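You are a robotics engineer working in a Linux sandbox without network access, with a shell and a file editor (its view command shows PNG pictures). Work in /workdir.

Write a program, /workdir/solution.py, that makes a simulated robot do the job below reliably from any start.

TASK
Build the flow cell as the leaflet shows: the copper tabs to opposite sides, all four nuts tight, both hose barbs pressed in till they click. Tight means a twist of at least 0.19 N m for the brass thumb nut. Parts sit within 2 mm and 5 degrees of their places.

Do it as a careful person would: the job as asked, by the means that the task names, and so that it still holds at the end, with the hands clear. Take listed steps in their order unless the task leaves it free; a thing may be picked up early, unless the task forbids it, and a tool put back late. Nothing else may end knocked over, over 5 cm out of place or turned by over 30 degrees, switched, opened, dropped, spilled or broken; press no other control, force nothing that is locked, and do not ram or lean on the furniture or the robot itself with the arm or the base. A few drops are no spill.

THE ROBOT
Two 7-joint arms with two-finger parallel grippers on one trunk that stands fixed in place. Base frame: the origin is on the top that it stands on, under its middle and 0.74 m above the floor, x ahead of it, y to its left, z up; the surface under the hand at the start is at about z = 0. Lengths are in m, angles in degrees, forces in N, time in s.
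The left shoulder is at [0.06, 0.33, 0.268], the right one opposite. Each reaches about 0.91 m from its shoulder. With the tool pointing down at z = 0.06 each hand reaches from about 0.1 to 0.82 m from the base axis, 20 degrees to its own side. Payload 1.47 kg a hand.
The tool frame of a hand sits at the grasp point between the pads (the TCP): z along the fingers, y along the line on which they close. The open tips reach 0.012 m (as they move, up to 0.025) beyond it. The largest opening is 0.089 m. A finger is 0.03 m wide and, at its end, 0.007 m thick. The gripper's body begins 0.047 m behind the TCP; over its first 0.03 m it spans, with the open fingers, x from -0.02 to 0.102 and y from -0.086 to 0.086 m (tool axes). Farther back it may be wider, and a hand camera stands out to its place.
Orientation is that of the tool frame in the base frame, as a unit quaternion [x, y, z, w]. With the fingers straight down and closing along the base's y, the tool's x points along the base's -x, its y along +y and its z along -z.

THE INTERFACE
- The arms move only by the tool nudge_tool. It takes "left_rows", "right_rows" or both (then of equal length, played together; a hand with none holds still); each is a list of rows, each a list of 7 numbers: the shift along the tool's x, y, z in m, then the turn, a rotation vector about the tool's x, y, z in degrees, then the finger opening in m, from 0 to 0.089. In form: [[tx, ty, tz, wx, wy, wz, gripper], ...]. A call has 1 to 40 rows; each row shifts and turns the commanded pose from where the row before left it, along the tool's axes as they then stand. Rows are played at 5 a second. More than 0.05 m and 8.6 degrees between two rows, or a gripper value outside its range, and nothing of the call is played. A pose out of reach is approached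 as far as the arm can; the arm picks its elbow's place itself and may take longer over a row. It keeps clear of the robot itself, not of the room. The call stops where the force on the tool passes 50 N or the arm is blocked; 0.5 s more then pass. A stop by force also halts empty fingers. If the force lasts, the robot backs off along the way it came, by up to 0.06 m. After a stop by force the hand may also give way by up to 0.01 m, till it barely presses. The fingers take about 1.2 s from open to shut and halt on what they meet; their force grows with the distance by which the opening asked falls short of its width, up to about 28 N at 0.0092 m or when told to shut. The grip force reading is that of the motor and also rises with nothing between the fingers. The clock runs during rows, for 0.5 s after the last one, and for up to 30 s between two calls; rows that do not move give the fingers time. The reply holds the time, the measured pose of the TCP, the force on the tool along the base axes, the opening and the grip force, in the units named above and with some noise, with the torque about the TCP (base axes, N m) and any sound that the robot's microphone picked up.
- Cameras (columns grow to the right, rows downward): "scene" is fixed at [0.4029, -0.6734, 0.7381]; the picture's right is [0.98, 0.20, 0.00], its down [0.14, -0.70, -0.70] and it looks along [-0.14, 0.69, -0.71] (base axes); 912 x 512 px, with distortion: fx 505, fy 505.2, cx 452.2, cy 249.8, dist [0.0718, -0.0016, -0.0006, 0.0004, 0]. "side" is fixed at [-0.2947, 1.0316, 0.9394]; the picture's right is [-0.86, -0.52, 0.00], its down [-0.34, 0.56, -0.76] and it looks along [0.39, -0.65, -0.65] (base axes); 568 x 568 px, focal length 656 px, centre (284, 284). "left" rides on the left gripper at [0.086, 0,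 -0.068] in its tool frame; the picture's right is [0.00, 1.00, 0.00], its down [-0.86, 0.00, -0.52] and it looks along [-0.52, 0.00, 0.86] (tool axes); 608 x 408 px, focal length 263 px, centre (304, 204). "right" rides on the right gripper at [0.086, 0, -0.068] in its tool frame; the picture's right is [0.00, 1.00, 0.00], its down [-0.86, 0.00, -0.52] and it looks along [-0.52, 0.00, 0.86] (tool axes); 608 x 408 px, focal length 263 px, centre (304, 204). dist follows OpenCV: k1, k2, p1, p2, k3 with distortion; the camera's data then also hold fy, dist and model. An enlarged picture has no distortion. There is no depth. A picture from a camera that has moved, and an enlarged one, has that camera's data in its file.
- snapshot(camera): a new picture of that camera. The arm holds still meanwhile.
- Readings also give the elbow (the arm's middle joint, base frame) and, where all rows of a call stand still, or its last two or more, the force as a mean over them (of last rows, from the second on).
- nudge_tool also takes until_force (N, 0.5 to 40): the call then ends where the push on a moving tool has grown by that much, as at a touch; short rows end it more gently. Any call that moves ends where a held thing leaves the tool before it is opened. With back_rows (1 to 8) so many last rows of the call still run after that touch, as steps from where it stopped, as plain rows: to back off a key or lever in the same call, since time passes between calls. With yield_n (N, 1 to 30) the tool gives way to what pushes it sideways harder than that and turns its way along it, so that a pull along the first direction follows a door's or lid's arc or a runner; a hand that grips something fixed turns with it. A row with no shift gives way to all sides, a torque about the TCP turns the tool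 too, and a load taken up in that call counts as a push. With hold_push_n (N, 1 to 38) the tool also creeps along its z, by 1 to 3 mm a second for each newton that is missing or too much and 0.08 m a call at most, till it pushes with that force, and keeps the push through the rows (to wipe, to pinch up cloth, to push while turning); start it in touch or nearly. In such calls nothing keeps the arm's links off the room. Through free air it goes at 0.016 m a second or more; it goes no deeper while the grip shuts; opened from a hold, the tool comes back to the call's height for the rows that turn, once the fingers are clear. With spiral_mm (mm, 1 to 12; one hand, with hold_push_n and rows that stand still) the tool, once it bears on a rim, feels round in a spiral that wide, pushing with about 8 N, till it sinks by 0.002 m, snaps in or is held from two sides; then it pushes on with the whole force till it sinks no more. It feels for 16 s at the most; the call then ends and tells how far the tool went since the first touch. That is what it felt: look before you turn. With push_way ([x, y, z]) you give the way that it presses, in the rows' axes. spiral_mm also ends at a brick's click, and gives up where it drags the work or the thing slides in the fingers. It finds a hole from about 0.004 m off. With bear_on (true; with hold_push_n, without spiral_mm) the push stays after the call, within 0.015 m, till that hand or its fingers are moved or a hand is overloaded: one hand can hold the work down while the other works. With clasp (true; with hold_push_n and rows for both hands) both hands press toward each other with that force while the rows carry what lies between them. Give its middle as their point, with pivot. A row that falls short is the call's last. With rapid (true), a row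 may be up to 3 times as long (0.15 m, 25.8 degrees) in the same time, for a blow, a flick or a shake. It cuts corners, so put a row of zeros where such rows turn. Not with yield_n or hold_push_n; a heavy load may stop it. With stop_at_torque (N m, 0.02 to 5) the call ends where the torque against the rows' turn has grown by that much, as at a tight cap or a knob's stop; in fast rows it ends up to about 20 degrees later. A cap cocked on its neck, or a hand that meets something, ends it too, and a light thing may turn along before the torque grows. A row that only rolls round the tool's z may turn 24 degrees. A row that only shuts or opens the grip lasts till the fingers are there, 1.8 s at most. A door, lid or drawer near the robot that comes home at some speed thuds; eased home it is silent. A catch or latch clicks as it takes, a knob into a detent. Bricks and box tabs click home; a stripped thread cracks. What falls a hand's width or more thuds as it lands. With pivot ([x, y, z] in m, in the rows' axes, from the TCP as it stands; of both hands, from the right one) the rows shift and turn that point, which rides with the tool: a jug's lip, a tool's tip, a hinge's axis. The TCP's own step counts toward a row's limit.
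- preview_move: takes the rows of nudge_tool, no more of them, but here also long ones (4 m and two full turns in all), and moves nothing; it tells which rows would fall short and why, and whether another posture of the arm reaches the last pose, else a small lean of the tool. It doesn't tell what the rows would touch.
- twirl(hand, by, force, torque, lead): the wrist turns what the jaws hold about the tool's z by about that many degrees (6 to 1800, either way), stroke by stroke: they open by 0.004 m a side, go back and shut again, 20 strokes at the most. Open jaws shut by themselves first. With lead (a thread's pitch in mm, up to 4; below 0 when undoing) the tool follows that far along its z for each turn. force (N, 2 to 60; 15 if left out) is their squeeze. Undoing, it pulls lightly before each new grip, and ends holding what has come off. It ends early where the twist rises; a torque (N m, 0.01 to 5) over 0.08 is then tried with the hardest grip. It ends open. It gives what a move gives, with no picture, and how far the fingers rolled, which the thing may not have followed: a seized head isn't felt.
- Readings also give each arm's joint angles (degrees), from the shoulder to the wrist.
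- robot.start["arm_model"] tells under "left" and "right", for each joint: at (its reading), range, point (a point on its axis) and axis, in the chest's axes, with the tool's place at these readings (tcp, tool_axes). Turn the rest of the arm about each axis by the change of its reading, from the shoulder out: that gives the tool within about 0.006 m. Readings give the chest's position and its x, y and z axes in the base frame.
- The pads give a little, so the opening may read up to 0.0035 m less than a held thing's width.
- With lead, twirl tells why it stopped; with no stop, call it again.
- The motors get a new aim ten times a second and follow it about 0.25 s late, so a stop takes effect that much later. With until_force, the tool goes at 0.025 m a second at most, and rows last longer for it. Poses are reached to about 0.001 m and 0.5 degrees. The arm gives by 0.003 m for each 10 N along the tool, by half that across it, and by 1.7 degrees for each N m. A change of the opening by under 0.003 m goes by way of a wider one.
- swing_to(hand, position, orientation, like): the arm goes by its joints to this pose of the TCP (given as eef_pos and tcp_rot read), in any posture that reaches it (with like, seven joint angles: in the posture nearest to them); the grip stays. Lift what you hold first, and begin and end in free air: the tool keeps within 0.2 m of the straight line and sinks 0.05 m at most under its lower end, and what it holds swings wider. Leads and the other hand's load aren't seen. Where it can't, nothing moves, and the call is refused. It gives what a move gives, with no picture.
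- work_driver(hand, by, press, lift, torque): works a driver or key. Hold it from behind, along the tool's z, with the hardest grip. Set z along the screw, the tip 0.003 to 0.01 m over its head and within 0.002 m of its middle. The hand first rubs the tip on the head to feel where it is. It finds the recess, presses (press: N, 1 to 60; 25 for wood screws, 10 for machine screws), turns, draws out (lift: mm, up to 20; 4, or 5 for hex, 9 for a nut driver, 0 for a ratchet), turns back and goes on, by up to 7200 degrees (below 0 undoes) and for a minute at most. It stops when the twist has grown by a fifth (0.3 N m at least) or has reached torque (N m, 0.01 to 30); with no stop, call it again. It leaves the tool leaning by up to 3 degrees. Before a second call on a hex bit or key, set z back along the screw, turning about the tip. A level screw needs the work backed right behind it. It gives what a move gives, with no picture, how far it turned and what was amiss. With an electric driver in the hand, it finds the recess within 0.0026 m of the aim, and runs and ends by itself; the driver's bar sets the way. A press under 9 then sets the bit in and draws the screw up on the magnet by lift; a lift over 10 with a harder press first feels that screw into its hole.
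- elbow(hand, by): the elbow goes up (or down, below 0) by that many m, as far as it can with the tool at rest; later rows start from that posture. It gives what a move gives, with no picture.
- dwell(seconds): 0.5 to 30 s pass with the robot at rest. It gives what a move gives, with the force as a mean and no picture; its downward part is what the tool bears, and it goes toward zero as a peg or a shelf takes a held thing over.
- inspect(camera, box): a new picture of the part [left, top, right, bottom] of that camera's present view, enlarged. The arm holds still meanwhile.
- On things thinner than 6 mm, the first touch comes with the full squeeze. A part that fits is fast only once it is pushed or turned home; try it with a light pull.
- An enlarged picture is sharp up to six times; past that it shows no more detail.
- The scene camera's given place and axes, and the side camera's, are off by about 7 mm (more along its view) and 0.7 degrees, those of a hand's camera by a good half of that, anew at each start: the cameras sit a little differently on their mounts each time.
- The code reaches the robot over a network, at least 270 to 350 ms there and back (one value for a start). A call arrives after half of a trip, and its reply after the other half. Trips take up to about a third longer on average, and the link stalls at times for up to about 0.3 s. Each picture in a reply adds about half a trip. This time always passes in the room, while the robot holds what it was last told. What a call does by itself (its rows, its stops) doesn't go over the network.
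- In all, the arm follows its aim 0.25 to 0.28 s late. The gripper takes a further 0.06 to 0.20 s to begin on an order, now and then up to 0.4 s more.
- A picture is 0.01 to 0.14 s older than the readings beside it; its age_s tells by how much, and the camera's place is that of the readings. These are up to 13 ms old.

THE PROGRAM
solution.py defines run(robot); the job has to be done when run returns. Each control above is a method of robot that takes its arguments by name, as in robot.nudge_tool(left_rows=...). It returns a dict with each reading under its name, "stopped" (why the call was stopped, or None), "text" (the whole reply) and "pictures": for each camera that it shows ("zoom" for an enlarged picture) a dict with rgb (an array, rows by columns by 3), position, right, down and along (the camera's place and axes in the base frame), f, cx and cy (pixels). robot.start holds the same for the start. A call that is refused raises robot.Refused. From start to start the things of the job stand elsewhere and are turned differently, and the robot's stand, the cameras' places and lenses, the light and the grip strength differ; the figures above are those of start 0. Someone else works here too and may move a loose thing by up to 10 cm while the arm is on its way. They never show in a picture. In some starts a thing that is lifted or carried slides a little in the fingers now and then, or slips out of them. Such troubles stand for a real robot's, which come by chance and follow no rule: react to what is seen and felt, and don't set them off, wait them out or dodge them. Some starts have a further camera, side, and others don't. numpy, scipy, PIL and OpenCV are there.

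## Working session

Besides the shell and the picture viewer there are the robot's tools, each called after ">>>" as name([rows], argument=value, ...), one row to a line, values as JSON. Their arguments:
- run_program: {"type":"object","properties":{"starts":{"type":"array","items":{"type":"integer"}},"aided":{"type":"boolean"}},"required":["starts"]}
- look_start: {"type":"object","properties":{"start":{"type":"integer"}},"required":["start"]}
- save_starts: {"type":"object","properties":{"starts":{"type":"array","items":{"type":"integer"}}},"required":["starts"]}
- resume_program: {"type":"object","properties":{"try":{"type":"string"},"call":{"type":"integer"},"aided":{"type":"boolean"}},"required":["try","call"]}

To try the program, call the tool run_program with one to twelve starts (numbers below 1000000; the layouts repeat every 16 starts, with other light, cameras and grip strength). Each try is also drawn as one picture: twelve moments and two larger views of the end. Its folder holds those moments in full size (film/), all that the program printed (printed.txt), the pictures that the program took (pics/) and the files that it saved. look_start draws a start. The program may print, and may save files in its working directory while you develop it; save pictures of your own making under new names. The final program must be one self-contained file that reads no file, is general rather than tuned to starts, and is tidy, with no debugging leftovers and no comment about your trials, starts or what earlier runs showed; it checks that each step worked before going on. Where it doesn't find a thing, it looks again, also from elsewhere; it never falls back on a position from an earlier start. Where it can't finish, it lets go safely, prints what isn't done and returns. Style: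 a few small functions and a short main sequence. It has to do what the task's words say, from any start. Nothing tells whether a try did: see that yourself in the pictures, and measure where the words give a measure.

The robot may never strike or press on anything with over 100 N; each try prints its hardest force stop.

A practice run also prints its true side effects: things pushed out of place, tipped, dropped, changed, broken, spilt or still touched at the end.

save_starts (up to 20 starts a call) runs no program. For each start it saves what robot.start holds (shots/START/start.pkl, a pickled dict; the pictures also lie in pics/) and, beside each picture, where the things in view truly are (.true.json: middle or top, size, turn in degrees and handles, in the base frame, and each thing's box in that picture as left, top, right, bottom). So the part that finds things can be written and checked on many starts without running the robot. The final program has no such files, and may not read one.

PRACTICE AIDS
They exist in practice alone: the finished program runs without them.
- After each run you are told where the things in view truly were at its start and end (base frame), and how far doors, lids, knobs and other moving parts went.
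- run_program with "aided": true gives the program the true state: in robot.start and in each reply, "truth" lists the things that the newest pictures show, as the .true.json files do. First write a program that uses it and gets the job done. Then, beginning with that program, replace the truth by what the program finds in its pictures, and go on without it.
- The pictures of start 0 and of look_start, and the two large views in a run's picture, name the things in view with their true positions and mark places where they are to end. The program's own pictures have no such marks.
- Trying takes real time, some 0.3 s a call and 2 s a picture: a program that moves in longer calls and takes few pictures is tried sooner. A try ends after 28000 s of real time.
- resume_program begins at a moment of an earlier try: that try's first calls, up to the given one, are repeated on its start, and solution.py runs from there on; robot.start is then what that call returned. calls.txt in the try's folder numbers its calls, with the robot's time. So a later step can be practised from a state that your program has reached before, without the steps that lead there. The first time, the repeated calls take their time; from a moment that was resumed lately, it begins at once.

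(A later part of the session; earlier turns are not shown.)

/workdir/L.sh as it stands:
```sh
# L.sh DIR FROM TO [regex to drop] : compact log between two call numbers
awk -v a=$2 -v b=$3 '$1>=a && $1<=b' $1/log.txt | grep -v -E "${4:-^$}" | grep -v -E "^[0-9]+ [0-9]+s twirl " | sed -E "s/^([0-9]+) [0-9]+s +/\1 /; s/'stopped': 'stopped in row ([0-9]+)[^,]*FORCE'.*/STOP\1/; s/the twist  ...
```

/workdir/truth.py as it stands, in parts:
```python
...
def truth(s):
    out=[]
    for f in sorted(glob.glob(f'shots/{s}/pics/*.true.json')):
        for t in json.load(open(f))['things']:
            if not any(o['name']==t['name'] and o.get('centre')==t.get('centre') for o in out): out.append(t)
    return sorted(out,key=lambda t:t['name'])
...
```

```bash
cd /workdir && W=200 sh L.sh runs/025_start31 835 975 '^[0-9]+ [0-9]+s +[lr] (nudge 2 |elbow)' | head -150; python3 - <<'E'
import json
for l in open('runs/025_start31/truth.txt'):
    n,t=json.loads(l)
    if 830<n<970:
        for x in t:
            if 'nut' in x['name'] and n in (838,839,841,842,844,845,847,848,897,898,901,902,912,913): print(n,{k:v for k,v in x.items() if k not in('box','size')})
E
```

```text
835 sighted nut [(592.5 502.5 13.0 y0.0 t0.0) (575.0 467.5 0.0 y0.0 t0.0)]
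838 l nudge 18 (477.5 630.3 169.4 y60.0 t11.2) F [0.2 0. 0.6] w89.0/0 J [-48 20 12 100 0 71 24] 
839 sighted nut [(592.5 502.5 13.0 y0.0 t0.0)]
840 measured [[(434.4 559.5 13.5 y70.0 t0.0) 0.000 nut]]
842 l nudge 14 (372.0 613.0 170.3 y139.9 t11.0) F [0. 0. 0.] w89.0/0 J [-50 -5 3 134 14 52 84] 
843 sighted nut [(574.7 690.4 117.4 y150.9 t87.6) (576.3 689.2 115.5 y145.9 t88.6)]
844 measured [[(440.7 554.5 12.3 y-11.2 t49.3) 0.358 nut]]
846 l nudge 14 (371.7 507.2 171.8 y-140.1 t11.0) F [-0.5 -0.3 0.1] w89.0/0 J [-62 -30 33 154 21 43 175] 
847 sighted nut [(584.2 435.2 133.9 y-60.9 t55.7) (574.5 680.1 140.1 y97.6 t78.2) (297.0 693.0 144.2 y99.0 t39.1)]
848 measured [[(305.3 701.2 141.2 y178.2 t89.6) 0.380 nut]]
848 TROUBLE putting in the nut it is not where it seemed to be
850 l nudge 40 (360.7 -118.6 311.3 y-90.1 t10.1) F [-0.6 -0.9 0.2] w89.0/0 J [28 26 42 74 -20 96 -22] 
854 l nudge 9 (360.3 83.0 311.3 y-89.9 t9.9) F [-0.1 -0.1 -0.1] w89.0/0 J [7 -15 32 115 0 83 -52] 
857 l nudge 8 (358.2 284.6 310.4 y-89.9 t9.9) F [ 0.5 -0.3 0.9] w89.0/0 J [-1 -34 12 134 -3 82 -80] 
860 l nudge 8 (356.8 485.5 310.4 y-89.9 t9.9) F [0. 0.5 0.1] w89.0/0 J [-8 -32 -10 134 -15 76 -104] 
863 l nudge 8 (358.9 680.3 311.5 y-89.9 t9.9) F [-0.2 0. 0.4] w89.0/0 J [-12 -11 -31 115 -14 68 -129] 
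866 l nudge 26 (361.8 617.0 310.3 y89.8 t9.8) F [-0.4 0.2 -0.3] w89.0/0 J [-20 -7 -25 109 4 84 44] 
869 l nudge 8 (360.6 415.6 308.1 y89.9 t9.7) F [-0.1 -0.6 -0.5] w89.0/0 J [-14 -30 -7 131 6 82 69] 
872 l nudge 8 (362.8 216.8 312.6 y89.9 t9.7) F [-0.2 0.8 0.8] w89.0/0 J [-5 -34 14 134 18 79 93] 
875 l nudge 15 (196.3 622.5 345.7 y64.9 t0.1) F [-0.6 -0.3 0.3] w89.0/0 J [-15 -39 -34 124 -21 90 22] 
877 r nudge 23 (361.3 18.0 311.2 y89.9 t9.9) F [-0.6 0. -0.2] w88.6/0 J [42 3 10 99 -6 86 -36] 
880 r nudge 9 (362.5 -182.8 307.2 y89.7 t10.0) F [ 1.1 0.4 -0.3] w88.6/0 J [33 -24 -1 126 -9 83 -56] 
883 r nudge 8 (361.6 -382.1 310.2 y90.0 t10.0) F [-0.1 0.7 0.1] w88.6/0 J [25 -38 -20 134 -22 84 -78] 
886 r nudge 26 (359.4 -518.2 310.0 y-89.6 t10.1) F [ 0.3 0.4 -0.6] w88.6/0 J [-14 -21 -20 122 2 83 57] 
889 r nudge 9 (359.7 -317.3 312.7 y-89.9 t10.1) F [0. 0.4 0.8] w88.6/0 J [-7 -35 1 135 11 82 82] 
892 r nudge 8 (359.4 -117.7 308.6 y-89.9 t10.1) F [ 0.1 0. -0.3] w88.6/0 J [1 -29 23 130 21 74 107] 
893 wall 0.735
893 wall 0.735
893 listed barb (547.5 117.5 0.0 y0.0 t0.0) 0.977
893 listed barb (375.0 460.0 0.0 y0.0 t0.0) 0.408
893 listed nut (470.0 277.5 0.0 y0.0 t0.0) 0.341
893 ==== nut (470.0 277.5 0.0 y0.0 t0.0)
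895 r nudge 19 (194.0 -619.6 348.2 y-65.2 t0.3) F [0.9 0.5 0.2] w88.6/0 J [-10 -42 -36 124 -24 92 26] 
897 l nudge 13 (454.6 359.4 158.3 y99.9 t10.7) F [-0.7 0.2 -0.5] w89.0/0 J [-4 -9 -5 139 13 50 82] 
898 sighted nut [(472.5 275.0 0.0 y0.0 t0.0) (462.5 292.5 13.0 y0.0 t0.0)]
901 l nudge 13 (550.7 301.3 158.6 y20.3 t10.8) F [ 1.2 -0.6 0.4] w89.0/0 J [2 16 0 107 5 67 20] 
902 sighted nut [(470.0 275.0 0.0 y0.0 t0.0)]
903 measured [[(466.4 278.0 6.4 y-0.3 t50.2) 0.950 nut]]
903 excess inf
903 plan left 1.500 (2.8 1.6 35.4 y-150.0 t15.0) 0.026 True (495.4 279.5 26.9 y-147.0 t37.8)
905 l nudge 25 (539.8 270.2 87.4 y-146.8 t37.8) F [0.8 0.9 0.4] w36.0/0 J [-3 45 17 77 -12 97 -138] 
906 hover (466.6 278.3 6.4 y-0.4 t50.4) 0.982
907 l nudge 19 {uf4} (502.2 278.7 35.7 y-146.8 t37.5) F [-0.7 0.4 0.6] w36.0/0 J [-6 42 17 92 -12 86 -137] {STOP19
907 early 11.087
907 TROUBLE putting in the nut the fingers meet something beside it
908 l nudge 5 (520.5 274.1 59.8 y-146.9 t37.6) F [-0.1 0.2 0.1] w36.0/0 J [-5 43 17 86 -12 91 -137] 
909 ==== nut (466.4 278.0 6.4 y-0.3 t50.2)
911 l nudge 9 (408.1 225.8 161.1 y-139.9 t11.0) F [ 0.7 -0.1 0.2] w88.6/0 J [-4 -21 25 150 -1 44 -119] 
912 sighted nut [(473.9 280.5 0.0 y0.0 t0.0) (456.4 270.5 13.0 y0.0 t0.0)]
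915 l nudge 13 (514.9 208.7 156.9 y-60.2 t11.0) F [ 0.1 -0.4 -0.3] w88.6/0 J [-11 12 31 114 -15 64 -32] 
916 sighted nut [(471.4 280.5 0.0 y0.0 t0.0)]
917 measured [[(467.2 287.2 -2.6 y-59.3 t37.7) 0.542 nut]]
919 l nudge 14 (549.0 307.9 157.6 y20.0 t11.2) F [ 0.7 0.1 -0.5] w88.6/0 J [-15 16 17 107 -1 67 23] 
920 sighted nut [(467.1 276.8 5.8 y-164.0 t45.7)]
921 measured [[(466.3 278.0 6.5 y0.2 t49.4) 0.898 nut]]
921 excess inf
921 plan left 1.500 (2.8 -1.6 35.4 y150.0 t15.0) 0.026 True (495.0 276.5 27.4 y147.1 t37.0)
923 l nudge 20 (539.3 286.6 88.6 y147.0 t36.9) F [ 0.9 0.2 -0.1] w35.8/0 J [0 42 2 82 7 93 153] {'the left wrist leant on something, up to 4 N': ''} 
924 hover (466.6 278.1 6.3 y0.2 t49.6) 0.964
925 l nudge 19 {uf4} (500.6 278.4 35.4 y146.9 t36.9) F [-0.1 -0.1 1.1] w35.8/0 J [-1 39 4 95 7 82 153] {STOP19
925 early 9.952
925 TROUBLE putting in the nut the fingers meet something beside it
926 l nudge 5 (517.2 283.2 60.0 y147.0 t37.0) F [-0.1 0.1 0.3] w35.8/0 J [-1 40 3 90 7 86 153] 
927 ==== nut (466.3 278.0 6.5 y0.2 t49.4)
929 l nudge 10 (430.9 348.4 162.3 y120.2 t10.7) F [ 0.1 -0.4 0.1] w88.4/0 J [-5 -17 -3 147 13 46 104] 
930 sighted nut [(473.7 275.5 0.0 y0.0 t0.0) (463.7 293.0 13.0 y0.0 t0.0) (631.2 433.0 13.0 y0.0 t0.0)]
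933 l nudge 16 (551.0 303.0 157.0 y20.0 t10.9) F [0.6 0.5 0. ] w88.4/0 J [2 16 0 107 4 67 19] 
934 sighted nut [(471.2 275.5 0.0 y0.0 t0.0) (631.2 433.0 13.0 y0.0 t0.0)]
935 measured [[(463.5 274.1 -2.2 y17.6 t37.5) 0.614 nut]]
937 l nudge 14 (511.9 203.4 157.9 y-60.0 t10.8) F [-0.2 1. -0.1] w88.4/0 J [8 11 12 115 -10 63 -36] 
938 sighted nut [(466.7 277.1 6.2 y-45.3 t50.3)]
939 measured [[(466.6 278.3 6.4 y-0.3 t49.7) 0.921 nut]]
939 excess inf
939 plan left 1.500 (3.2 0.0 35.4 y180.0 t15.0) 0.026 True (495.7 278.1 26.9 y179.7 t34.7)
941 l nudge 20 (538.9 278.8 88.1 y179.9 t34.6) F [-0.6 0.1 0.5] w35.3/0 J [-8 42 17 83 -6 92 -170] 
942 hover (466.7 278.1 6.2 y-0.3 t50.0) 0.982
943 l nudge 19 {uf4} (498.1 278.2 30.6 y179.9 t34.6) F [-0.4 -0.4 0.6] w35.3/0 J [-9 40 17 97 -7 79 -169] 
944 l nudge 6 {uf4} (497.4 279.1 28.8 y179.9 t34.6) F [-0.1 0.8 0.9] w35.3/0 J [-9 40 17 97 -7 79 -169] {STOP6
944 early 2.559
947 l nudge 4 (498.0 279.4 39.4 y179.9 t34.6) F [0.1 0. 0.5] w25.1/26 
950 l nudge 31 (273.3 425.0 149.8 y30.2 t14.9) F [-0.2 -0.4 -0.3] w25.1/26 J [-52 -32 26 156 14 70 -8] 
951 mark (309.7 481.0 63.5 y90.1 t0.0) 0.803
951 cell nut (-55.4 36.3 111.1 y120.0 t0.8) 0.883 world (273.5 425.4 111.1 y-149.9 t0.8) moved 2.569
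952 l nudge 3 {uf6} (275.5 427.4 139.0 y30.1 t15.1) F [0.1 0.1 0.3] w25.1/26 
953 mark (309.5 480.9 63.7 y90.1 t0.0) 0.875
953 cell nut (-53.2 34.1 100.4 y119.9 t0.8) 0.845 world (275.5 427.6 100.4 y-150.1 t0.8) moved 0.247
955 l nudge 10 {uf8} (277.1 428.6 132.4 y30.2 t14.7) F [ 0.7 -0.5 1.1] w25.1/26 J [-52 -29 27 156 14 66 -7] {STOP9
955 entry (-52.0 32.2 93.8 y120.0 t0.4)
956 l nudge 31 (273.9 428.9 128.9 y30.4 t15.1) F [-1.3 0. 0.3] w0.3/19 J [-52 -29 27 157 14 66 -7] {'stopped': 'stopped in row 9 (left hand): the held thing left the tool', 'stopped in row 9 (left han
956 TROUBLE putting in the nut it slipped out of the fingers
960 l nudge 4 (276.9 430.7 142.3 y30.4 t15.1) F [0.9 1.5 0.4] w31.9/0 
961 ==== nut (273.7 429.2 35.0 y-149.9 t0.0)
963 l nudge 5 (350.8 457.2 191.8 y19.7 t11.1) F [-0.6 -0.8 -0.5] w88.9/0 J [-51 -20 26 140 8 70 -11] 
964 sighted nut [(261.2 421.7 78.0 y0.0 t0.0) (333.7 421.7 78.0 y0.0 t0.0) (231.2 409.2 52.0 y0.0 t0.0)]
967 l nudge 14 (248.6 502.9 236.3 y99.8 t10.7) F [-0.1 -0.2 0. ] w88.9/0 J [-72 -40 17 148 19 80 36] 
968 sighted nut [(276.2 426.7 91.0 y0.0 t0.0) (343.7 426.7 91.0 y0.0 t0.0) (246.2 539.2 65.0 y0.0 t0.0)]
969 measured [[(276.2 428.1 88.8 y-104.3 t0.0) 0.966 nut]]
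969 excess 0.245
971 l nudge 10 (275.1 531.9 152.4 y150.0 t0.3) F [ 0.5 -0.5 -1. ] w35.7/0 J [-84 -38 40 156 28 58 84] 
972 mark (309.2 480.2 63.4 y90.1 t0.0) 0.880
972 cell nut (51.9 33.8 90.3 y-0.0 t0.0) 0.836 world (275.4 532.1 90.3 y90.1 t0.0) moved 1.850
973 l nudge 8 {uf4} (275.7 532.1 126.3 y150.0 t0.1) F [ 0. 0.7 -0.9] w35.7/0 J [-84 -34 43 158 29 52 84] 
974 l nudge 7 {uf4} (276.2 533.2 120.4 y150.0 t0.1) F [0.1 0.8 0. ] w35.7/0 J [-85 -33 44 159 29 50 84] 
975 l twirl 0 {'torque': 0.08} (276.9 531.7 116.0 y-160.8 t0.6) F [ 0.7 0.3 -0.5] w38.5/0 {'fingers rolled': 1210.0, 'strokes': 7} 
839 {'name': 'brass thumb nut', 'centre': [0.277, 0.532, 0.095], 'yaw': 111.0, 'tilt': 0, 'foot_top_z': [0.089, 0.102]}
839 {'name': 'brass thumb nut', 'centre': [0.343, 0.428, 0.095], 'yaw': -92.0, 'tilt': 0, 'foot_top_z': [0.089, 0.102]}
839 {'name': 'brass thumb nut', 'centre': [0.472, 0.279, 0.011], 'yaw': 22.0, 'tilt': 49, 'foot_top_z': [-0.005, 0.027]}
844 {'name': 'brass thumb nut', 'centre': [0.277, 0.532, 0.095], 'yaw': 111.0, 'tilt': 0, 'foot_top_z': [0.089, 0.102]}
844 {'name': 'brass thumb nut', 'centre': [0.343, 0.428, 0.095], 'yaw': -92.0, 'tilt': 0, 'foot_top_z': [0.089, 0.102]}
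844 {'name': 'brass thumb nut', 'centre': [0.472, 0.279, 0.011], 'yaw': 22.0, 'tilt': 49, 'foot_top_z': [-0.005, 0.027]}
847 {'name': 'brass thumb nut', 'centre': [0.277, 0.532, 0.095], 'yaw': 111.0, 'tilt': 0, 'foot_top_z': [0.089, 0.102]}
847 {'name': 'brass thumb nut', 'centre': [0.343, 0.428, 0.095], 'yaw': -92.0, 'tilt': 0, 'foot_top_z': [0.089, 0.102]}
847 {'name': 'brass thumb nut', 'centre': [0.472, 0.279, 0.011], 'yaw': 22.0, 'tilt': 49, 'foot_top_z': [-0.005, 0.027]}
848 {'name': 'brass thumb nut', 'centre': [0.277, 0.532, 0.095], 'yaw': 111.0, 'tilt': 0, 'foot_top_z': [0.089, 0.102]}
848 {'name': 'brass thumb nut', 'centre': [0.343, 0.428, 0.095], 'yaw': -92.0, 'tilt': 0, 'foot_top_z': [0.089, 0.102]}
848 {'name': 'brass thumb nut', 'centre': [0.472, 0.279, 0.011], 'yaw': 22.0, 'tilt': 49, 'foot_top_z': [-0.005, 0.027]}
898 {'name': 'brass thumb nut', 'centre': [0.277, 0.532, 0.095], 'yaw': 111.0, 'tilt': 0, 'foot_top_z': [0.089, 0.102]}
898 {'name': 'brass thumb nut', 'centre': [0.343, 0.428, 0.095], 'yaw': -92.0, 'tilt': 0, 'foot_top_z': [0.089, 0.102]}
898 {'name': 'brass thumb nut', 'centre': [0.472, 0.279, 0.011], 'yaw': 22.0, 'tilt': 49, 'foot_top_z': [-0.005, 0.027]}
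902 {'name': 'brass thumb nut', 'centre': [0.277, 0.532, 0.095], 'yaw': 111.0, 'tilt': 0, 'foot_top_z': [0.089, 0.102]}
902 {'name': 'brass thumb nut', 'centre': [0.343, 0.428, 0.095], 'yaw': -92.0, 'tilt': 0, 'foot_top_z': [0.089, 0.102]}
902 {'name': 'brass thumb nut', 'centre': [0.472, 0.279, 0.011], 'yaw': 22.0, 'tilt': 49, 'foot_top_z': [-0.005, 0.027]}
912 {'name': 'brass thumb nut', 'centre': [0.277, 0.532, 0.095], 'yaw': 111.0, 'tilt': 0, 'foot_top_z': [0.089, 0.102]}
912 {'name': 'brass thumb nut', 'centre': [0.343, 0.428, 0.095], 'yaw': -92.0, 'tilt': 0, 'foot_top_z': [0.089, 0.102]}
912 {'name': 'brass thumb nut', 'centre': [0.472, 0.279, 0.011], 'yaw': 22.0, 'tilt': 49, 'foot_top_z': [-0.005, 0.027]}
913 {'name': 'brass thumb nut', 'centre': [0.277, 0.532, 0.095], 'yaw': 111.0, 'tilt': 0, 'foot_top_z': [0.089, 0.102]}
913 {'name': 'brass thumb nut', 'centre': [0.343, 0.428, 0.095], 'yaw': -92.0, 'tilt': 0, 'foot_top_z': [0.089, 0.102]}
913 {'name': 'brass thumb nut', 'centre': [0.472, 0.279, 0.011], 'yaw': 22.0, 'tilt': 49, 'foot_top_z': [-0.005, 0.027]}
```

```bash
cd /workdir && W=200 sh L.sh runs/025_start25 395 500 | head -130
```

```text
395 l nudge 2 (117.6 637.1 77.7 y-158.0 t15.1) F [ 0.8 0.9 -0.4] w52.0/27 
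397 l nudge 19 (259.7 334.0 137.4 y90.3 t14.9) F [-0.6 0.3 -0.9] w52.0/27 J [-12 -59 30 173 12 64 89] 
398 mark (258.9 330.1 -0.9 y89.9 t0.0) 0.745
398 cell insulator (0.0 -0.0 113.8 y-179.4 t0.4) 0.962 world (258.9 330.2 113.8 y-89.6 t0.4) moved 0.957
399 l nudge 5 {uf6} (259.6 335.2 99.2 y89.9 t14.9) F [ 0.2 -0.1 -0.7] w52.0/27 J [-12 -53 33 177 14 54 91] 
400 mark (258.9 330.2 -0.9 y89.9 t0.0) 0.876
400 cell insulator (0.9 0.3 75.3 y-180.0 t0.7) 0.952 world (258.6 331.1 75.3 y-90.0 t0.7) moved 0.482
401 l nudge 2 (260.7 334.3 96.1 y89.8 t14.8) F [ 0. 0.2 -0.1] w52.0/28 
402 l nudge 10 {uf8} (260.3 334.5 87.4 y89.8 t14.8) F [-0.3 -0.1 -0.4] w52.0/27 J [-10 -49 32 178 12 50 94] 
402 entry (0.2 -0.3 63.5 y180.0 t0.3)
403 l nudge 11 {uf5} (260.2 335.0 82.3 y90.0 t15.0) F [-1.1 -0.1 0.2] w52.0/27 J [-9 -47 31 179 10 48 95] {STOP7
403 seated (0.5 0.1 58.4 y-179.9 t0.1) False
404 l nudge 2 (261.2 334.9 82.5 y89.9 t14.9) F [0. 0.3 0.1] w58.0/0 
405 l nudge 4 (260.6 330.8 96.6 y90.0 t15.0) F [ 0.3 1.2 -0.7] w58.0/0 
406 l nudge 3 (259.9 331.5 150.0 y89.9 t14.9) F [-1.4 0.1 0. ] w58.0/0 
407 mark (259.1 330.0 -1.3 y90.0 t0.0) 0.889
407 cell insulator (1.1 -0.3 58.8 y-179.9 t0.4) 0.854 world (259.4 331.1 58.8 y-90.0 t0.4) moved 1.353
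407 excess 0.753
407 ==== end plate (222.5 82.5 0.0 y12.0 t0.0)
409 l nudge 11 (285.0 136.1 164.6 y39.9 t10.9) F [-0.8 0.6 -0.3] w88.9/0 J [14 -29 19 153 22 60 58] 
410 sighted end plate [(222.5 82.5 0.0 y12.0 t0.0) (210.0 142.5 0.0 y12.0 t0.0) (315.0 105.0 0.0 y12.0 t0.0)]
413 l nudge 13 (285.7 29.1 164.3 y-40.0 t11.0) F [ 0.4 0.7 -0.4] w88.9/0 J [26 -6 25 132 5 64 8] 
414 sighted end plate [(222.5 82.5 0.0 y12.0 t0.0) (240.0 22.5 0.0 y18.0 t0.0) (315.0 102.5 0.0 y12.0 t0.0)]
415 measured [[(222.7 82.5 -0.4 y13.9 t0.1) 0.944 end plate]]
415 excess inf
415 plan left 0.000 (0.0 0.0 37.9 y180.0 t0.0) 0.034 True (222.7 82.5 37.5 y-166.1 t0.1)
417 l nudge 19 (222.4 82.8 112.3 y-166.1 t0.2) F [-0.4 0.4 0.6] w43.6/0 J [49 -24 8 161 5 43 -113] 
418 hover (222.5 82.0 0.6 y13.9 t0.1) 0.915
419 l nudge 3 (222.9 83.1 61.0 y-166.1 t0.0) F [0. 0.3 0.4] w43.6/0 
420 l nudge 6 {uf4} (223.2 82.3 42.7 y-166.1 t0.0) F [0.9 0.2 0.4] w43.6/0 J [48 -10 9 164 4 25 -112] 
421 l nudge 7 {uf4} (223.1 82.7 38.2 y-166.1 t0.0) F [-0.6 -0.4 -0.7] w43.6/0 J [48 -8 9 164 3 24 -112] 
421 early 0.669
422 l nudge 2 (223.1 82.7 38.2 y-166.1 t0.1) F [ 0.3 -0.5 -0.4] w0.0/14 
423 l nudge 2 (223.1 82.7 38.2 y-166.1 t0.1) F [-0.2 -1. 0.2] w43.9/0 
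423 TROUBLE putting in the end plate the fingers missed it
424 l nudge 5 (223.6 82.6 67.6 y-166.1 t0.1) F [0.1 0.8 0.1] w43.9/0 J [49 -15 8 163 4 32 -113] 
425 l nudge 2 (223.7 82.7 97.1 y-166.1 t0.1) F [ 0.7 0.1 -1. ] w43.9/0 
425 ==== end plate (222.7 82.5 -0.4 y13.9 t0.1)
427 l nudge 9 (181.5 11.1 163.4 y-120.1 t11.0) F [ 0.2 -0.3 1.2] w89.1/0 J [42 -16 30 142 0 60 -49] 
428 sighted end plate [(172.7 162.5 0.0 y12.0 t0.0) (180.2 85.0 13.0 y12.0 t0.0) (260.2 155.0 13.0 y0.0 t0.0)]
431 l nudge 14 (236.2 109.8 162.9 y-40.0 t10.9) F [ 0. -0.6 0.4] w89.1/0 J [26 -26 23 149 12 66 0] 
432 sighted end plate [(172.7 162.5 0.0 y12.0 t0.0) (182.7 100.0 0.0 y6.0 t0.0) (265.2 182.5 0.0 y12.0 t0.0)]
433 measured [[(172.3 163.2 0.1 y12.6 t0.1) 0.930 end plate]]
433 excess inf
433 plan left 0.000 (0.0 0.0 37.9 y-0.0 t0.0) 0.034 True (172.3 163.2 38.0 y12.6 t0.1)
435 l nudge 10 (172.3 163.0 112.9 y12.6 t0.2) F [-1. 0.5 0.5] w44.6/0 J [29 -59 33 175 32 63 45] 
436 hover (172.6 163.3 0.8 y12.7 t0.2) 0.900
437 l nudge 3 (171.8 163.4 61.8 y12.6 t0.3) F [ 0.2 0. -0.6] w44.6/0 
438 l nudge 6 {uf4} (171.8 163.0 55.1 y12.6 t0.3) F [ 0.1 0.2 -0.6] w44.6/0 J [42 -40 24 181 24 39 54] {'left hand out of reach, approached as far as the arm can': "row 3 (row 3: the arm would meet th
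439 l nudge 11 {uf4} (172.0 162.9 54.2 y12.6 t0.3) F [-0.6 0. 0.5] w44.6/0 J [42 -40 24 181 24 39 54] 
439 early 16.177
439 TROUBLE putting in the end plate the fingers meet something beside it
440 l nudge 5 (171.9 162.7 84.8 y12.6 t0.1) F [-0.2 -0.4 -0.6] w44.6/0 J [41 -49 22 179 22 50 54] 
441 l nudge 2 (171.5 163.0 114.6 y12.6 t0.1) F [ 0. -0.1 -0.3] w44.6/0 
441 ==== end plate (172.3 163.2 0.1 y12.6 t0.1)
443 l nudge 8 (250.0 135.2 168.4 y-20.0 t10.9) F [ 0.7 0.5 -0.3] w89.2/0 J [37 -27 6 151 7 66 18] 
444 sighted end plate [(172.3 163.2 0.0 y12.0 t0.0) (187.3 103.2 0.0 y12.0 t0.0) (264.8 188.2 0.0 y18.0 t0.0)]
447 l nudge 13 (157.7 82.0 166.5 y-100.0 t11.1) F [-0.3 0.2 0.3] w89.2/0 J [59 -29 13 153 1 65 -31] 
448 sighted end plate [(172.3 163.2 0.0 y12.0 t0.0) (187.3 103.2 0.0 y12.0 t0.0) (264.8 183.2 0.0 y12.0 t0.0)]
449 measured [[(172.4 163.3 -0.2 y12.7 t0.1) 0.941 end plate]]
449 excess inf
449 plan left 3.000 (3.5 0.0 42.1 y180.0 t30.0) 0.034 True (175.9 164.0 42.0 y-167.2 t30.0)
451 l nudge 13 (213.1 171.9 108.0 y-167.1 t30.2) F [0.1 0.6 0.3] w43.9/0 J [75 -29 -50 159 0 63 -133] 
452 hover (172.6 163.3 0.4 y12.7 t0.3) 0.871
453 l nudge 3 (187.5 166.6 64.8 y-167.5 t30.1) F [-0.5 0. 0.5] w43.9/0 
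454 l nudge 6 {uf4} (178.5 164.6 47.0 y-167.5 t30.1) F [ 0.2 0.4 -0.3] w43.9/0 J [83 -21 -54 167 7 47 -139] 
455 l nudge 7 {uf4} (175.5 163.7 42.3 y-167.5 t30.1) F [ 0.8 0.5 -0.2] w43.9/0 J [84 -20 -54 167 8 46 -140] 
455 early 0.042
456 l nudge 2 (175.7 163.7 42.4 y-167.1 t30.1) F [-0.6 -0.1 0. ] w33.9/28 
457 l nudge 4 (175.3 164.0 52.8 y-167.1 t30.1) F [ 0.2 0.3 -4.2] w33.9/28 
458 l nudge 2 (190.2 167.0 78.9 y-167.0 t30.1) F [-0.5 -0.2 -4.4] w33.9/28 
460 l nudge 15 (259.0 334.1 154.7 y-90.2 t30.2) F [-0.5 0. -4.5] w33.9/28 J [16 -62 -50 168 -14 70 -94] 
461 mark (259.1 330.0 0.0 y90.0 t0.0) 0.100
461 TROUBLE putting in the end plate the base is not made out
462 l nudge 2 (258.9 333.9 154.7 y-90.2 t30.2) F [-0.9 0.8 -4.6] w33.9/28 
463 l nudge 4 (259.4 333.3 164.1 y-90.2 t30.2) F [ 0.2 1.1 -3.2] w33.9/28 
464 l nudge 2 (259.6 333.1 173.9 y-90.2 t30.1) F [-0.5 0.1 -3.4] w33.9/28 
464 set down 3.651 (202.8 -51.6 42.4 y150.0 t30.0)
466 l nudge 20 (202.9 -51.6 82.3 y149.8 t30.1) F [-0.7 0.3 -4.3] w33.9/28 J [98 26 -40 115 30 76 -169] 
467 l nudge 11 {uf4} (204.7 -52.9 43.6 y149.8 t30.1) F [-0.6 -0.3 -3.5] w33.9/28 J [97 31 -39 115 34 73 -172] 
468 l nudge 6 {uf4} (204.2 -52.4 42.5 y149.9 t30.1) F [ 0.4 0.8 -1.5] w33.9/28 J [97 31 -38 116 34 73 -172] {STOP4
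469 l nudge 2 (204.2 -52.5 42.5 y149.8 t30.1) F [-0.4 -0.5 -0.1] w39.8/0 
470 l nudge 4 (211.0 -55.8 54.5 y149.8 t30.1) F [-0.6 -0.3 -0.6] w39.8/0 
471 l nudge 2 (210.5 -56.4 95.2 y150.1 t30.1) F [-0.7 0.1 0.3] w39.8/0 
473 l nudge 38 (298.2 402.0 211.1 y60.2 t10.8) F [ 0.4 -0.1 0.1] w88.9/0 J [-6 -39 -15 151 -2 74 44] 
474 sighted insulator [(256.6 325.0 52.0 y90.0 t0.0) (239.1 277.5 13.0 y90.0 t0.0) (294.1 362.5 0.0 y108.0 t0.0)]
477 l nudge 14 (332.7 296.4 204.9 y-20.0 t10.9) F [0.4 0. 0.2] w88.9/0 J [21 -29 -11 146 -7 74 -5] 
478 sighted insulator [(261.6 330.0 65.0 y90.0 t0.0) (294.1 370.0 0.0 y108.0 t0.0) (371.6 170.0 0.0 y0.0 t0.0)]
479 measured [[(259.3 330.9 57.4 y90.0 t0.0) 0.989 insulator]]
479 ==== end plate (201.3 -50.8 -0.1 y-30.1 t0.1)
481 l nudge 13 (278.3 -78.9 164.8 y-20.0 t10.9) F [-0.6 1. 0.7] w88.9/0 J [41 10 19 115 4 64 38] 
482 sighted end plate [(201.3 -50.8 0.0 y150.0 t0.0) (233.8 1.7 0.0 y150.0 t0.0) (228.8 -140.8 13.0 y96.0 t0.0)]
485 l nudge 14 (242.8 19.9 162.9 y60.2 t10.9) F [-0.6 0.1 1.2] w88.9/0 J [38 -20 16 149 21 48 100] 
486 sighted end plate [(201.3 -50.8 0.0 y150.0 t0.0) (236.3 -210.8 13.0 y90.0 t0.0) (231.3 4.2 0.0 y150.0 t0.0)]
487 measured [[(201.0 -50.5 0.1 y149.8 t0.0) 0.912 end plate]]
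487 excess inf
487 plan left 0.000 (0.0 0.0 37.9 y-0.0 t0.0) 0.034 True (201.0 -50.6 38.1 y149.8 t0.0)
489 l nudge 37 (200.3 -50.8 113.0 y149.9 t0.3) F [ 0. -0.3 0.3] w43.7/0 J [57 -2 13 140 1 42 -141] 
490 hover (200.5 -50.8 0.7 y149.8 t0.2) 0.902
491 l nudge 3 (200.4 -51.0 61.7 y149.9 t0.1) F [-1.5 0.4 0.4] w43.7/0 
492 l nudge 6 {uf4} (200.3 -50.5 43.3 y149.9 t0.1) F [-1. -0.8 0.7] w43.7/0 J [56 8 13 142 -4 29 -138] 
493 l nudge 7 {uf4} (201.1 -50.4 38.1 y149.9 t0.3) F [0. 0.9 0.1] w43.7/0 J [56 9 13 142 -4 28 -138] 
493 early 0.040
494 l nudge 2 (201.0 -50.3 38.2 y149.6 t0.3) F [-0.1 0.6 -0.7] w33.8/28 
495 l nudge 4 (200.9 -50.3 48.0 y149.6 t0.3) F [-0.5 -0.6 -4.3] w33.8/28 
496 l nudge 2 (201.2 -50.5 77.7 y149.6 t0.3) F [-0.3 0.7 -3.6] w33.8/28 
498 l nudge 40 (259.4 330.1 150.6 y89.8 t0.3) F [-0.9 -0.9 -3.1] w33.8/28 J [-18 -61 19 172 18 68 75] 
499 l nudge 1 (259.1 330.0 150.3 y89.7 t0.2) F [ 0.2 -0.1 -4.8] w33.8/28 
500 mark (258.7 330.3 -0.9 y89.7 t0.0) 0.526
500 cell end plate (-0.7 0.6 112.8 y0.0 t0.2) 0.910 world (258.1 329.7 112.8 y89.7 t0.2) moved 1.285
```

```bash
cd /workdir && python3 - <<'E'
import json,collections
last={}
for l in open('runs/025_start31/truth.txt'):
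    n,t=json.loads(l)
    for x in t:
        key=(x['name'],tuple(round(c,2) for c in x['centre'][:2]),x.get('tilt',0)>10)
        if 'nut' in x['name'] or 'barb' in x['name'] or 'wash' in x['name']:
            if key not in last: last[key]=[n,n,x['centre'],x.get('tilt')]
            last[key][1]=n
for k,v in sorted(last.items(),key=lambda kv:(kv[0][0],kv[1][0])): print(k[0],v)
print(set(x['name'] for l in open('runs/025_start31/truth.txt') for x in json.loads(l)[1]))
E
grep -E "listed (barb|nut|washer)|==== (nut|barb|washer)" runs/025_start31/log.txt | head -60; cat runs/025_start31/printed.txt | tail -30
```

```text
brass thumb nut [6, 756, [0.623, 0.191, 0.007], 0]
brass thumb nut [6, 785, [0.532, 0.18, 0.007], 0]
brass thumb nut [6, 942, [0.474, 0.279, 0.012], 59]
brass thumb nut [765, 765, [0.276, 0.535, 0.117], 0]
brass thumb nut [767, 1591, [0.276, 0.533, 0.106], 0]
brass thumb nut [794, 1591, [0.342, 0.428, 0.119], 0]
brass thumb nut [951, 1591, [0.275, 0.426, 0.118], 2]
spring washer [6, 690, [0.381, 0.291, 0.015], 0]
spring washer [6, 723, [0.438, 0.384, 0.004], 0]
spring washer [6, 534, [0.324, 0.156, 0.004], 0]
spring washer [6, 565, [0.305, 0.085, 0.004], 0]
spring washer [543, 1591, [0.276, 0.534, 0.115], 0]
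spring washer [574, 1591, [0.343, 0.429, 0.116], 0]
spring washer [596, 604, [0.219, 0.07, 0.004], 0]
spring washer [620, 669, [0.343, 0.429, 0.105], 19]
spring washer [640, 648, [0.221, 0.089, 0.004], 0]
spring washer [659, 659, [0.346, 0.43, 0.105], 1]
spring washer [699, 1591, [0.344, 0.534, 0.116], 0]
spring washer [701, 701, [0.344, 0.535, 0.105], 0]
spring washer [732, 1591, [0.275, 0.427, 0.116], 0]
{'insulator plate', 'current collector', 'graphite plate', 'spring washer', 'gasket', 'membrane frame', 'brass thumb nut', 'end plate'}
142 243s listed barb (462.5 445.0 0.0 y0.0 t0.0) 1.158
142 243s listed barb (547.5 117.5 0.0 y0.0 t0.0) 1.123
142 243s listed nut (622.5 190.0 0.0 y0.0 t0.0) 0.786
142 243s listed nut (437.5 580.0 0.0 y0.0 t0.0) 0.744
142 243s listed nut (532.5 180.0 0.0 y0.0 t0.0) 0.737
142 243s listed nut (432.5 560.0 13.0 y0.0 t0.0) 0.417
142 243s listed washer (302.5 82.5 0.0 y0.0 t0.0) 0.747
142 243s listed washer (322.5 152.5 0.0 y0.0 t0.0) 0.732
142 243s listed washer (437.5 382.5 0.0 y0.0 t0.0) 0.731
142 243s listed washer (380.0 287.5 13.0 y0.0 t0.0) 0.558
235 413s listed barb (462.5 447.5 0.0 y0.0 t0.0) 1.171
235 413s listed barb (547.5 117.5 0.0 y0.0 t0.0) 0.968
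235 413s listed nut (622.5 190.0 0.0 y0.0 t0.0) 0.704
235 413s listed nut (530.0 177.5 0.0 y0.0 t0.0) 0.693
235 413s listed nut (437.5 580.0 0.0 y0.0 t0.0) 0.647
235 413s listed nut (435.0 560.0 13.0 y0.0 t0.0) 0.384
235 413s listed washer (322.5 152.5 0.0 y0.0 t0.0) 0.748
235 413s listed washer (302.5 82.5 0.0 y0.0 t0.0) 0.663
235 413s listed washer (380.0 287.5 13.0 y0.0 t0.0) 0.622
235 413s listed washer (435.0 377.5 0.0 y0.0 t0.0) 0.608
523 933s ==== washer (322.5 152.5 0.0 y0.0 t0.0)
554 987s ==== washer (302.5 82.5 0.0 y0.0 t0.0)
593 1063s ==== washer (219.6 70.1 -0.5 y150.2 t0.2)
637 1150s ==== washer (220.1 90.5 -0.8 y0.1 t0.2)
679 1232s ==== washer (380.0 287.5 13.0 y0.0 t0.0)
712 1294s ==== washer (435.0 377.5 0.0 y0.0 t0.0)
745 1360s ==== nut (622.5 190.0 0.0 y0.0 t0.0)
774 1417s ==== nut (530.0 177.5 0.0 y0.0 t0.0)
803 1467s ==== nut (437.5 580.0 0.0 y0.0 t0.0)
832 1516s ==== nut (435.0 560.0 13.0 y0.0 t0.0)
893 1618s listed barb (547.5 117.5 0.0 y0.0 t0.0) 0.977
893 1618s listed barb (375.0 460.0 0.0 y0.0 t0.0) 0.408
893 1618s listed nut (470.0 277.5 0.0 y0.0 t0.0) 0.341
893 1618s ==== nut (470.0 277.5 0.0 y0.0 t0.0)
909 1658s ==== nut (466.4 278.0 6.4 y-0.3 t50.2)
927 1690s ==== nut (466.3 278.0 6.5 y0.2 t49.4)
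961 1752s ==== nut (273.7 429.2 35.0 y-149.9 t0.0)
1049 2541s ==== barb (547.5 117.5 0.0 y0.0 t0.0)
1079 2592s ==== barb (375.0 460.0 0.0 y0.0 t0.0)
1104 2671s ==== barb (377.0 456.9 9.7 y88.5 t86.5)
1161 2771s listed barb (372.5 492.5 0.0 y0.0 t0.0) 0.350
1161 2771s ==== barb (372.5 492.5 0.0 y0.0 t0.0)
1181 2822s ==== barb (375.1 493.0 7.3 y98.0 t89.7)
1200 2862s ==== barb (374.9 493.1 6.9 y-81.8 t89.1)
1252 2942s listed barb (372.5 505.0 0.0 y0.0 t0.0) 0.467
1252 2942s ==== barb (372.5 505.0 0.0 y0.0 t0.0)
1307 3032s listed barb (372.5 492.5 0.0 y0.0 t0.0) 0.390
1307 3032s ==== barb (372.5 492.5 0.0 y0.0 t0.0)
1361 3122s listed barb (372.5 495.0 0.0 y0.0 t0.0) 0.336
1361 3122s ==== barb (372.5 495.0 0.0 y0.0 t0.0)
1415 3209s listed barb (372.5 507.5 0.0 y0.0 t0.0) 0.448
1415 3209s ==== barb (372.5 507.5 0.0 y0.0 t0.0)
1469 3296s listed barb (372.5 492.5 0.0 y0.0 t0.0) 0.384
1469 3296s ==== barb (372.5 492.5 0.0 y0.0 t0.0)
1524 3388s listed barb (372.5 495.0 0.0 y0.0 t0.0) 0.345
1524 3388s ==== barb (372.5 495.0 0.0 y0.0 t0.0)
1578 3476s listed barb (372.5 507.5 0.0 y0.0 t0.0) 0.448
1578 3476s ==== barb (372.5 507.5 0.0 y0.0 t0.0)
putting in the washer: it does not go down
putting in the washer: it does not go down
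putting in the nut: it is not where it seemed to be
putting in the nut: the fingers meet something beside it
putting in the nut: the fingers meet something beside it
putting in the nut: it slipped out of the fingers
putting in the barb: the fingers missed it
putting in the barb: what was taken for it is a washer
putting in the barb: the fingers meet something beside it
putting in the barb: the fingers meet something beside it
putting in the barb: what was taken for it is a washer
putting in the barb: what was taken for it is a washer
putting in the barb: what was taken for it is a washer
putting in the barb: what was taken for it is a washer
putting in the barb: what was taken for it is a washer
putting in the barb: what was taken for it is a washer
putting in the barb: what was taken for it is a washer
putting in the barb: the fingers meet something beside it
Stopped: putting in the barb did not work. Not put in: barb.
```

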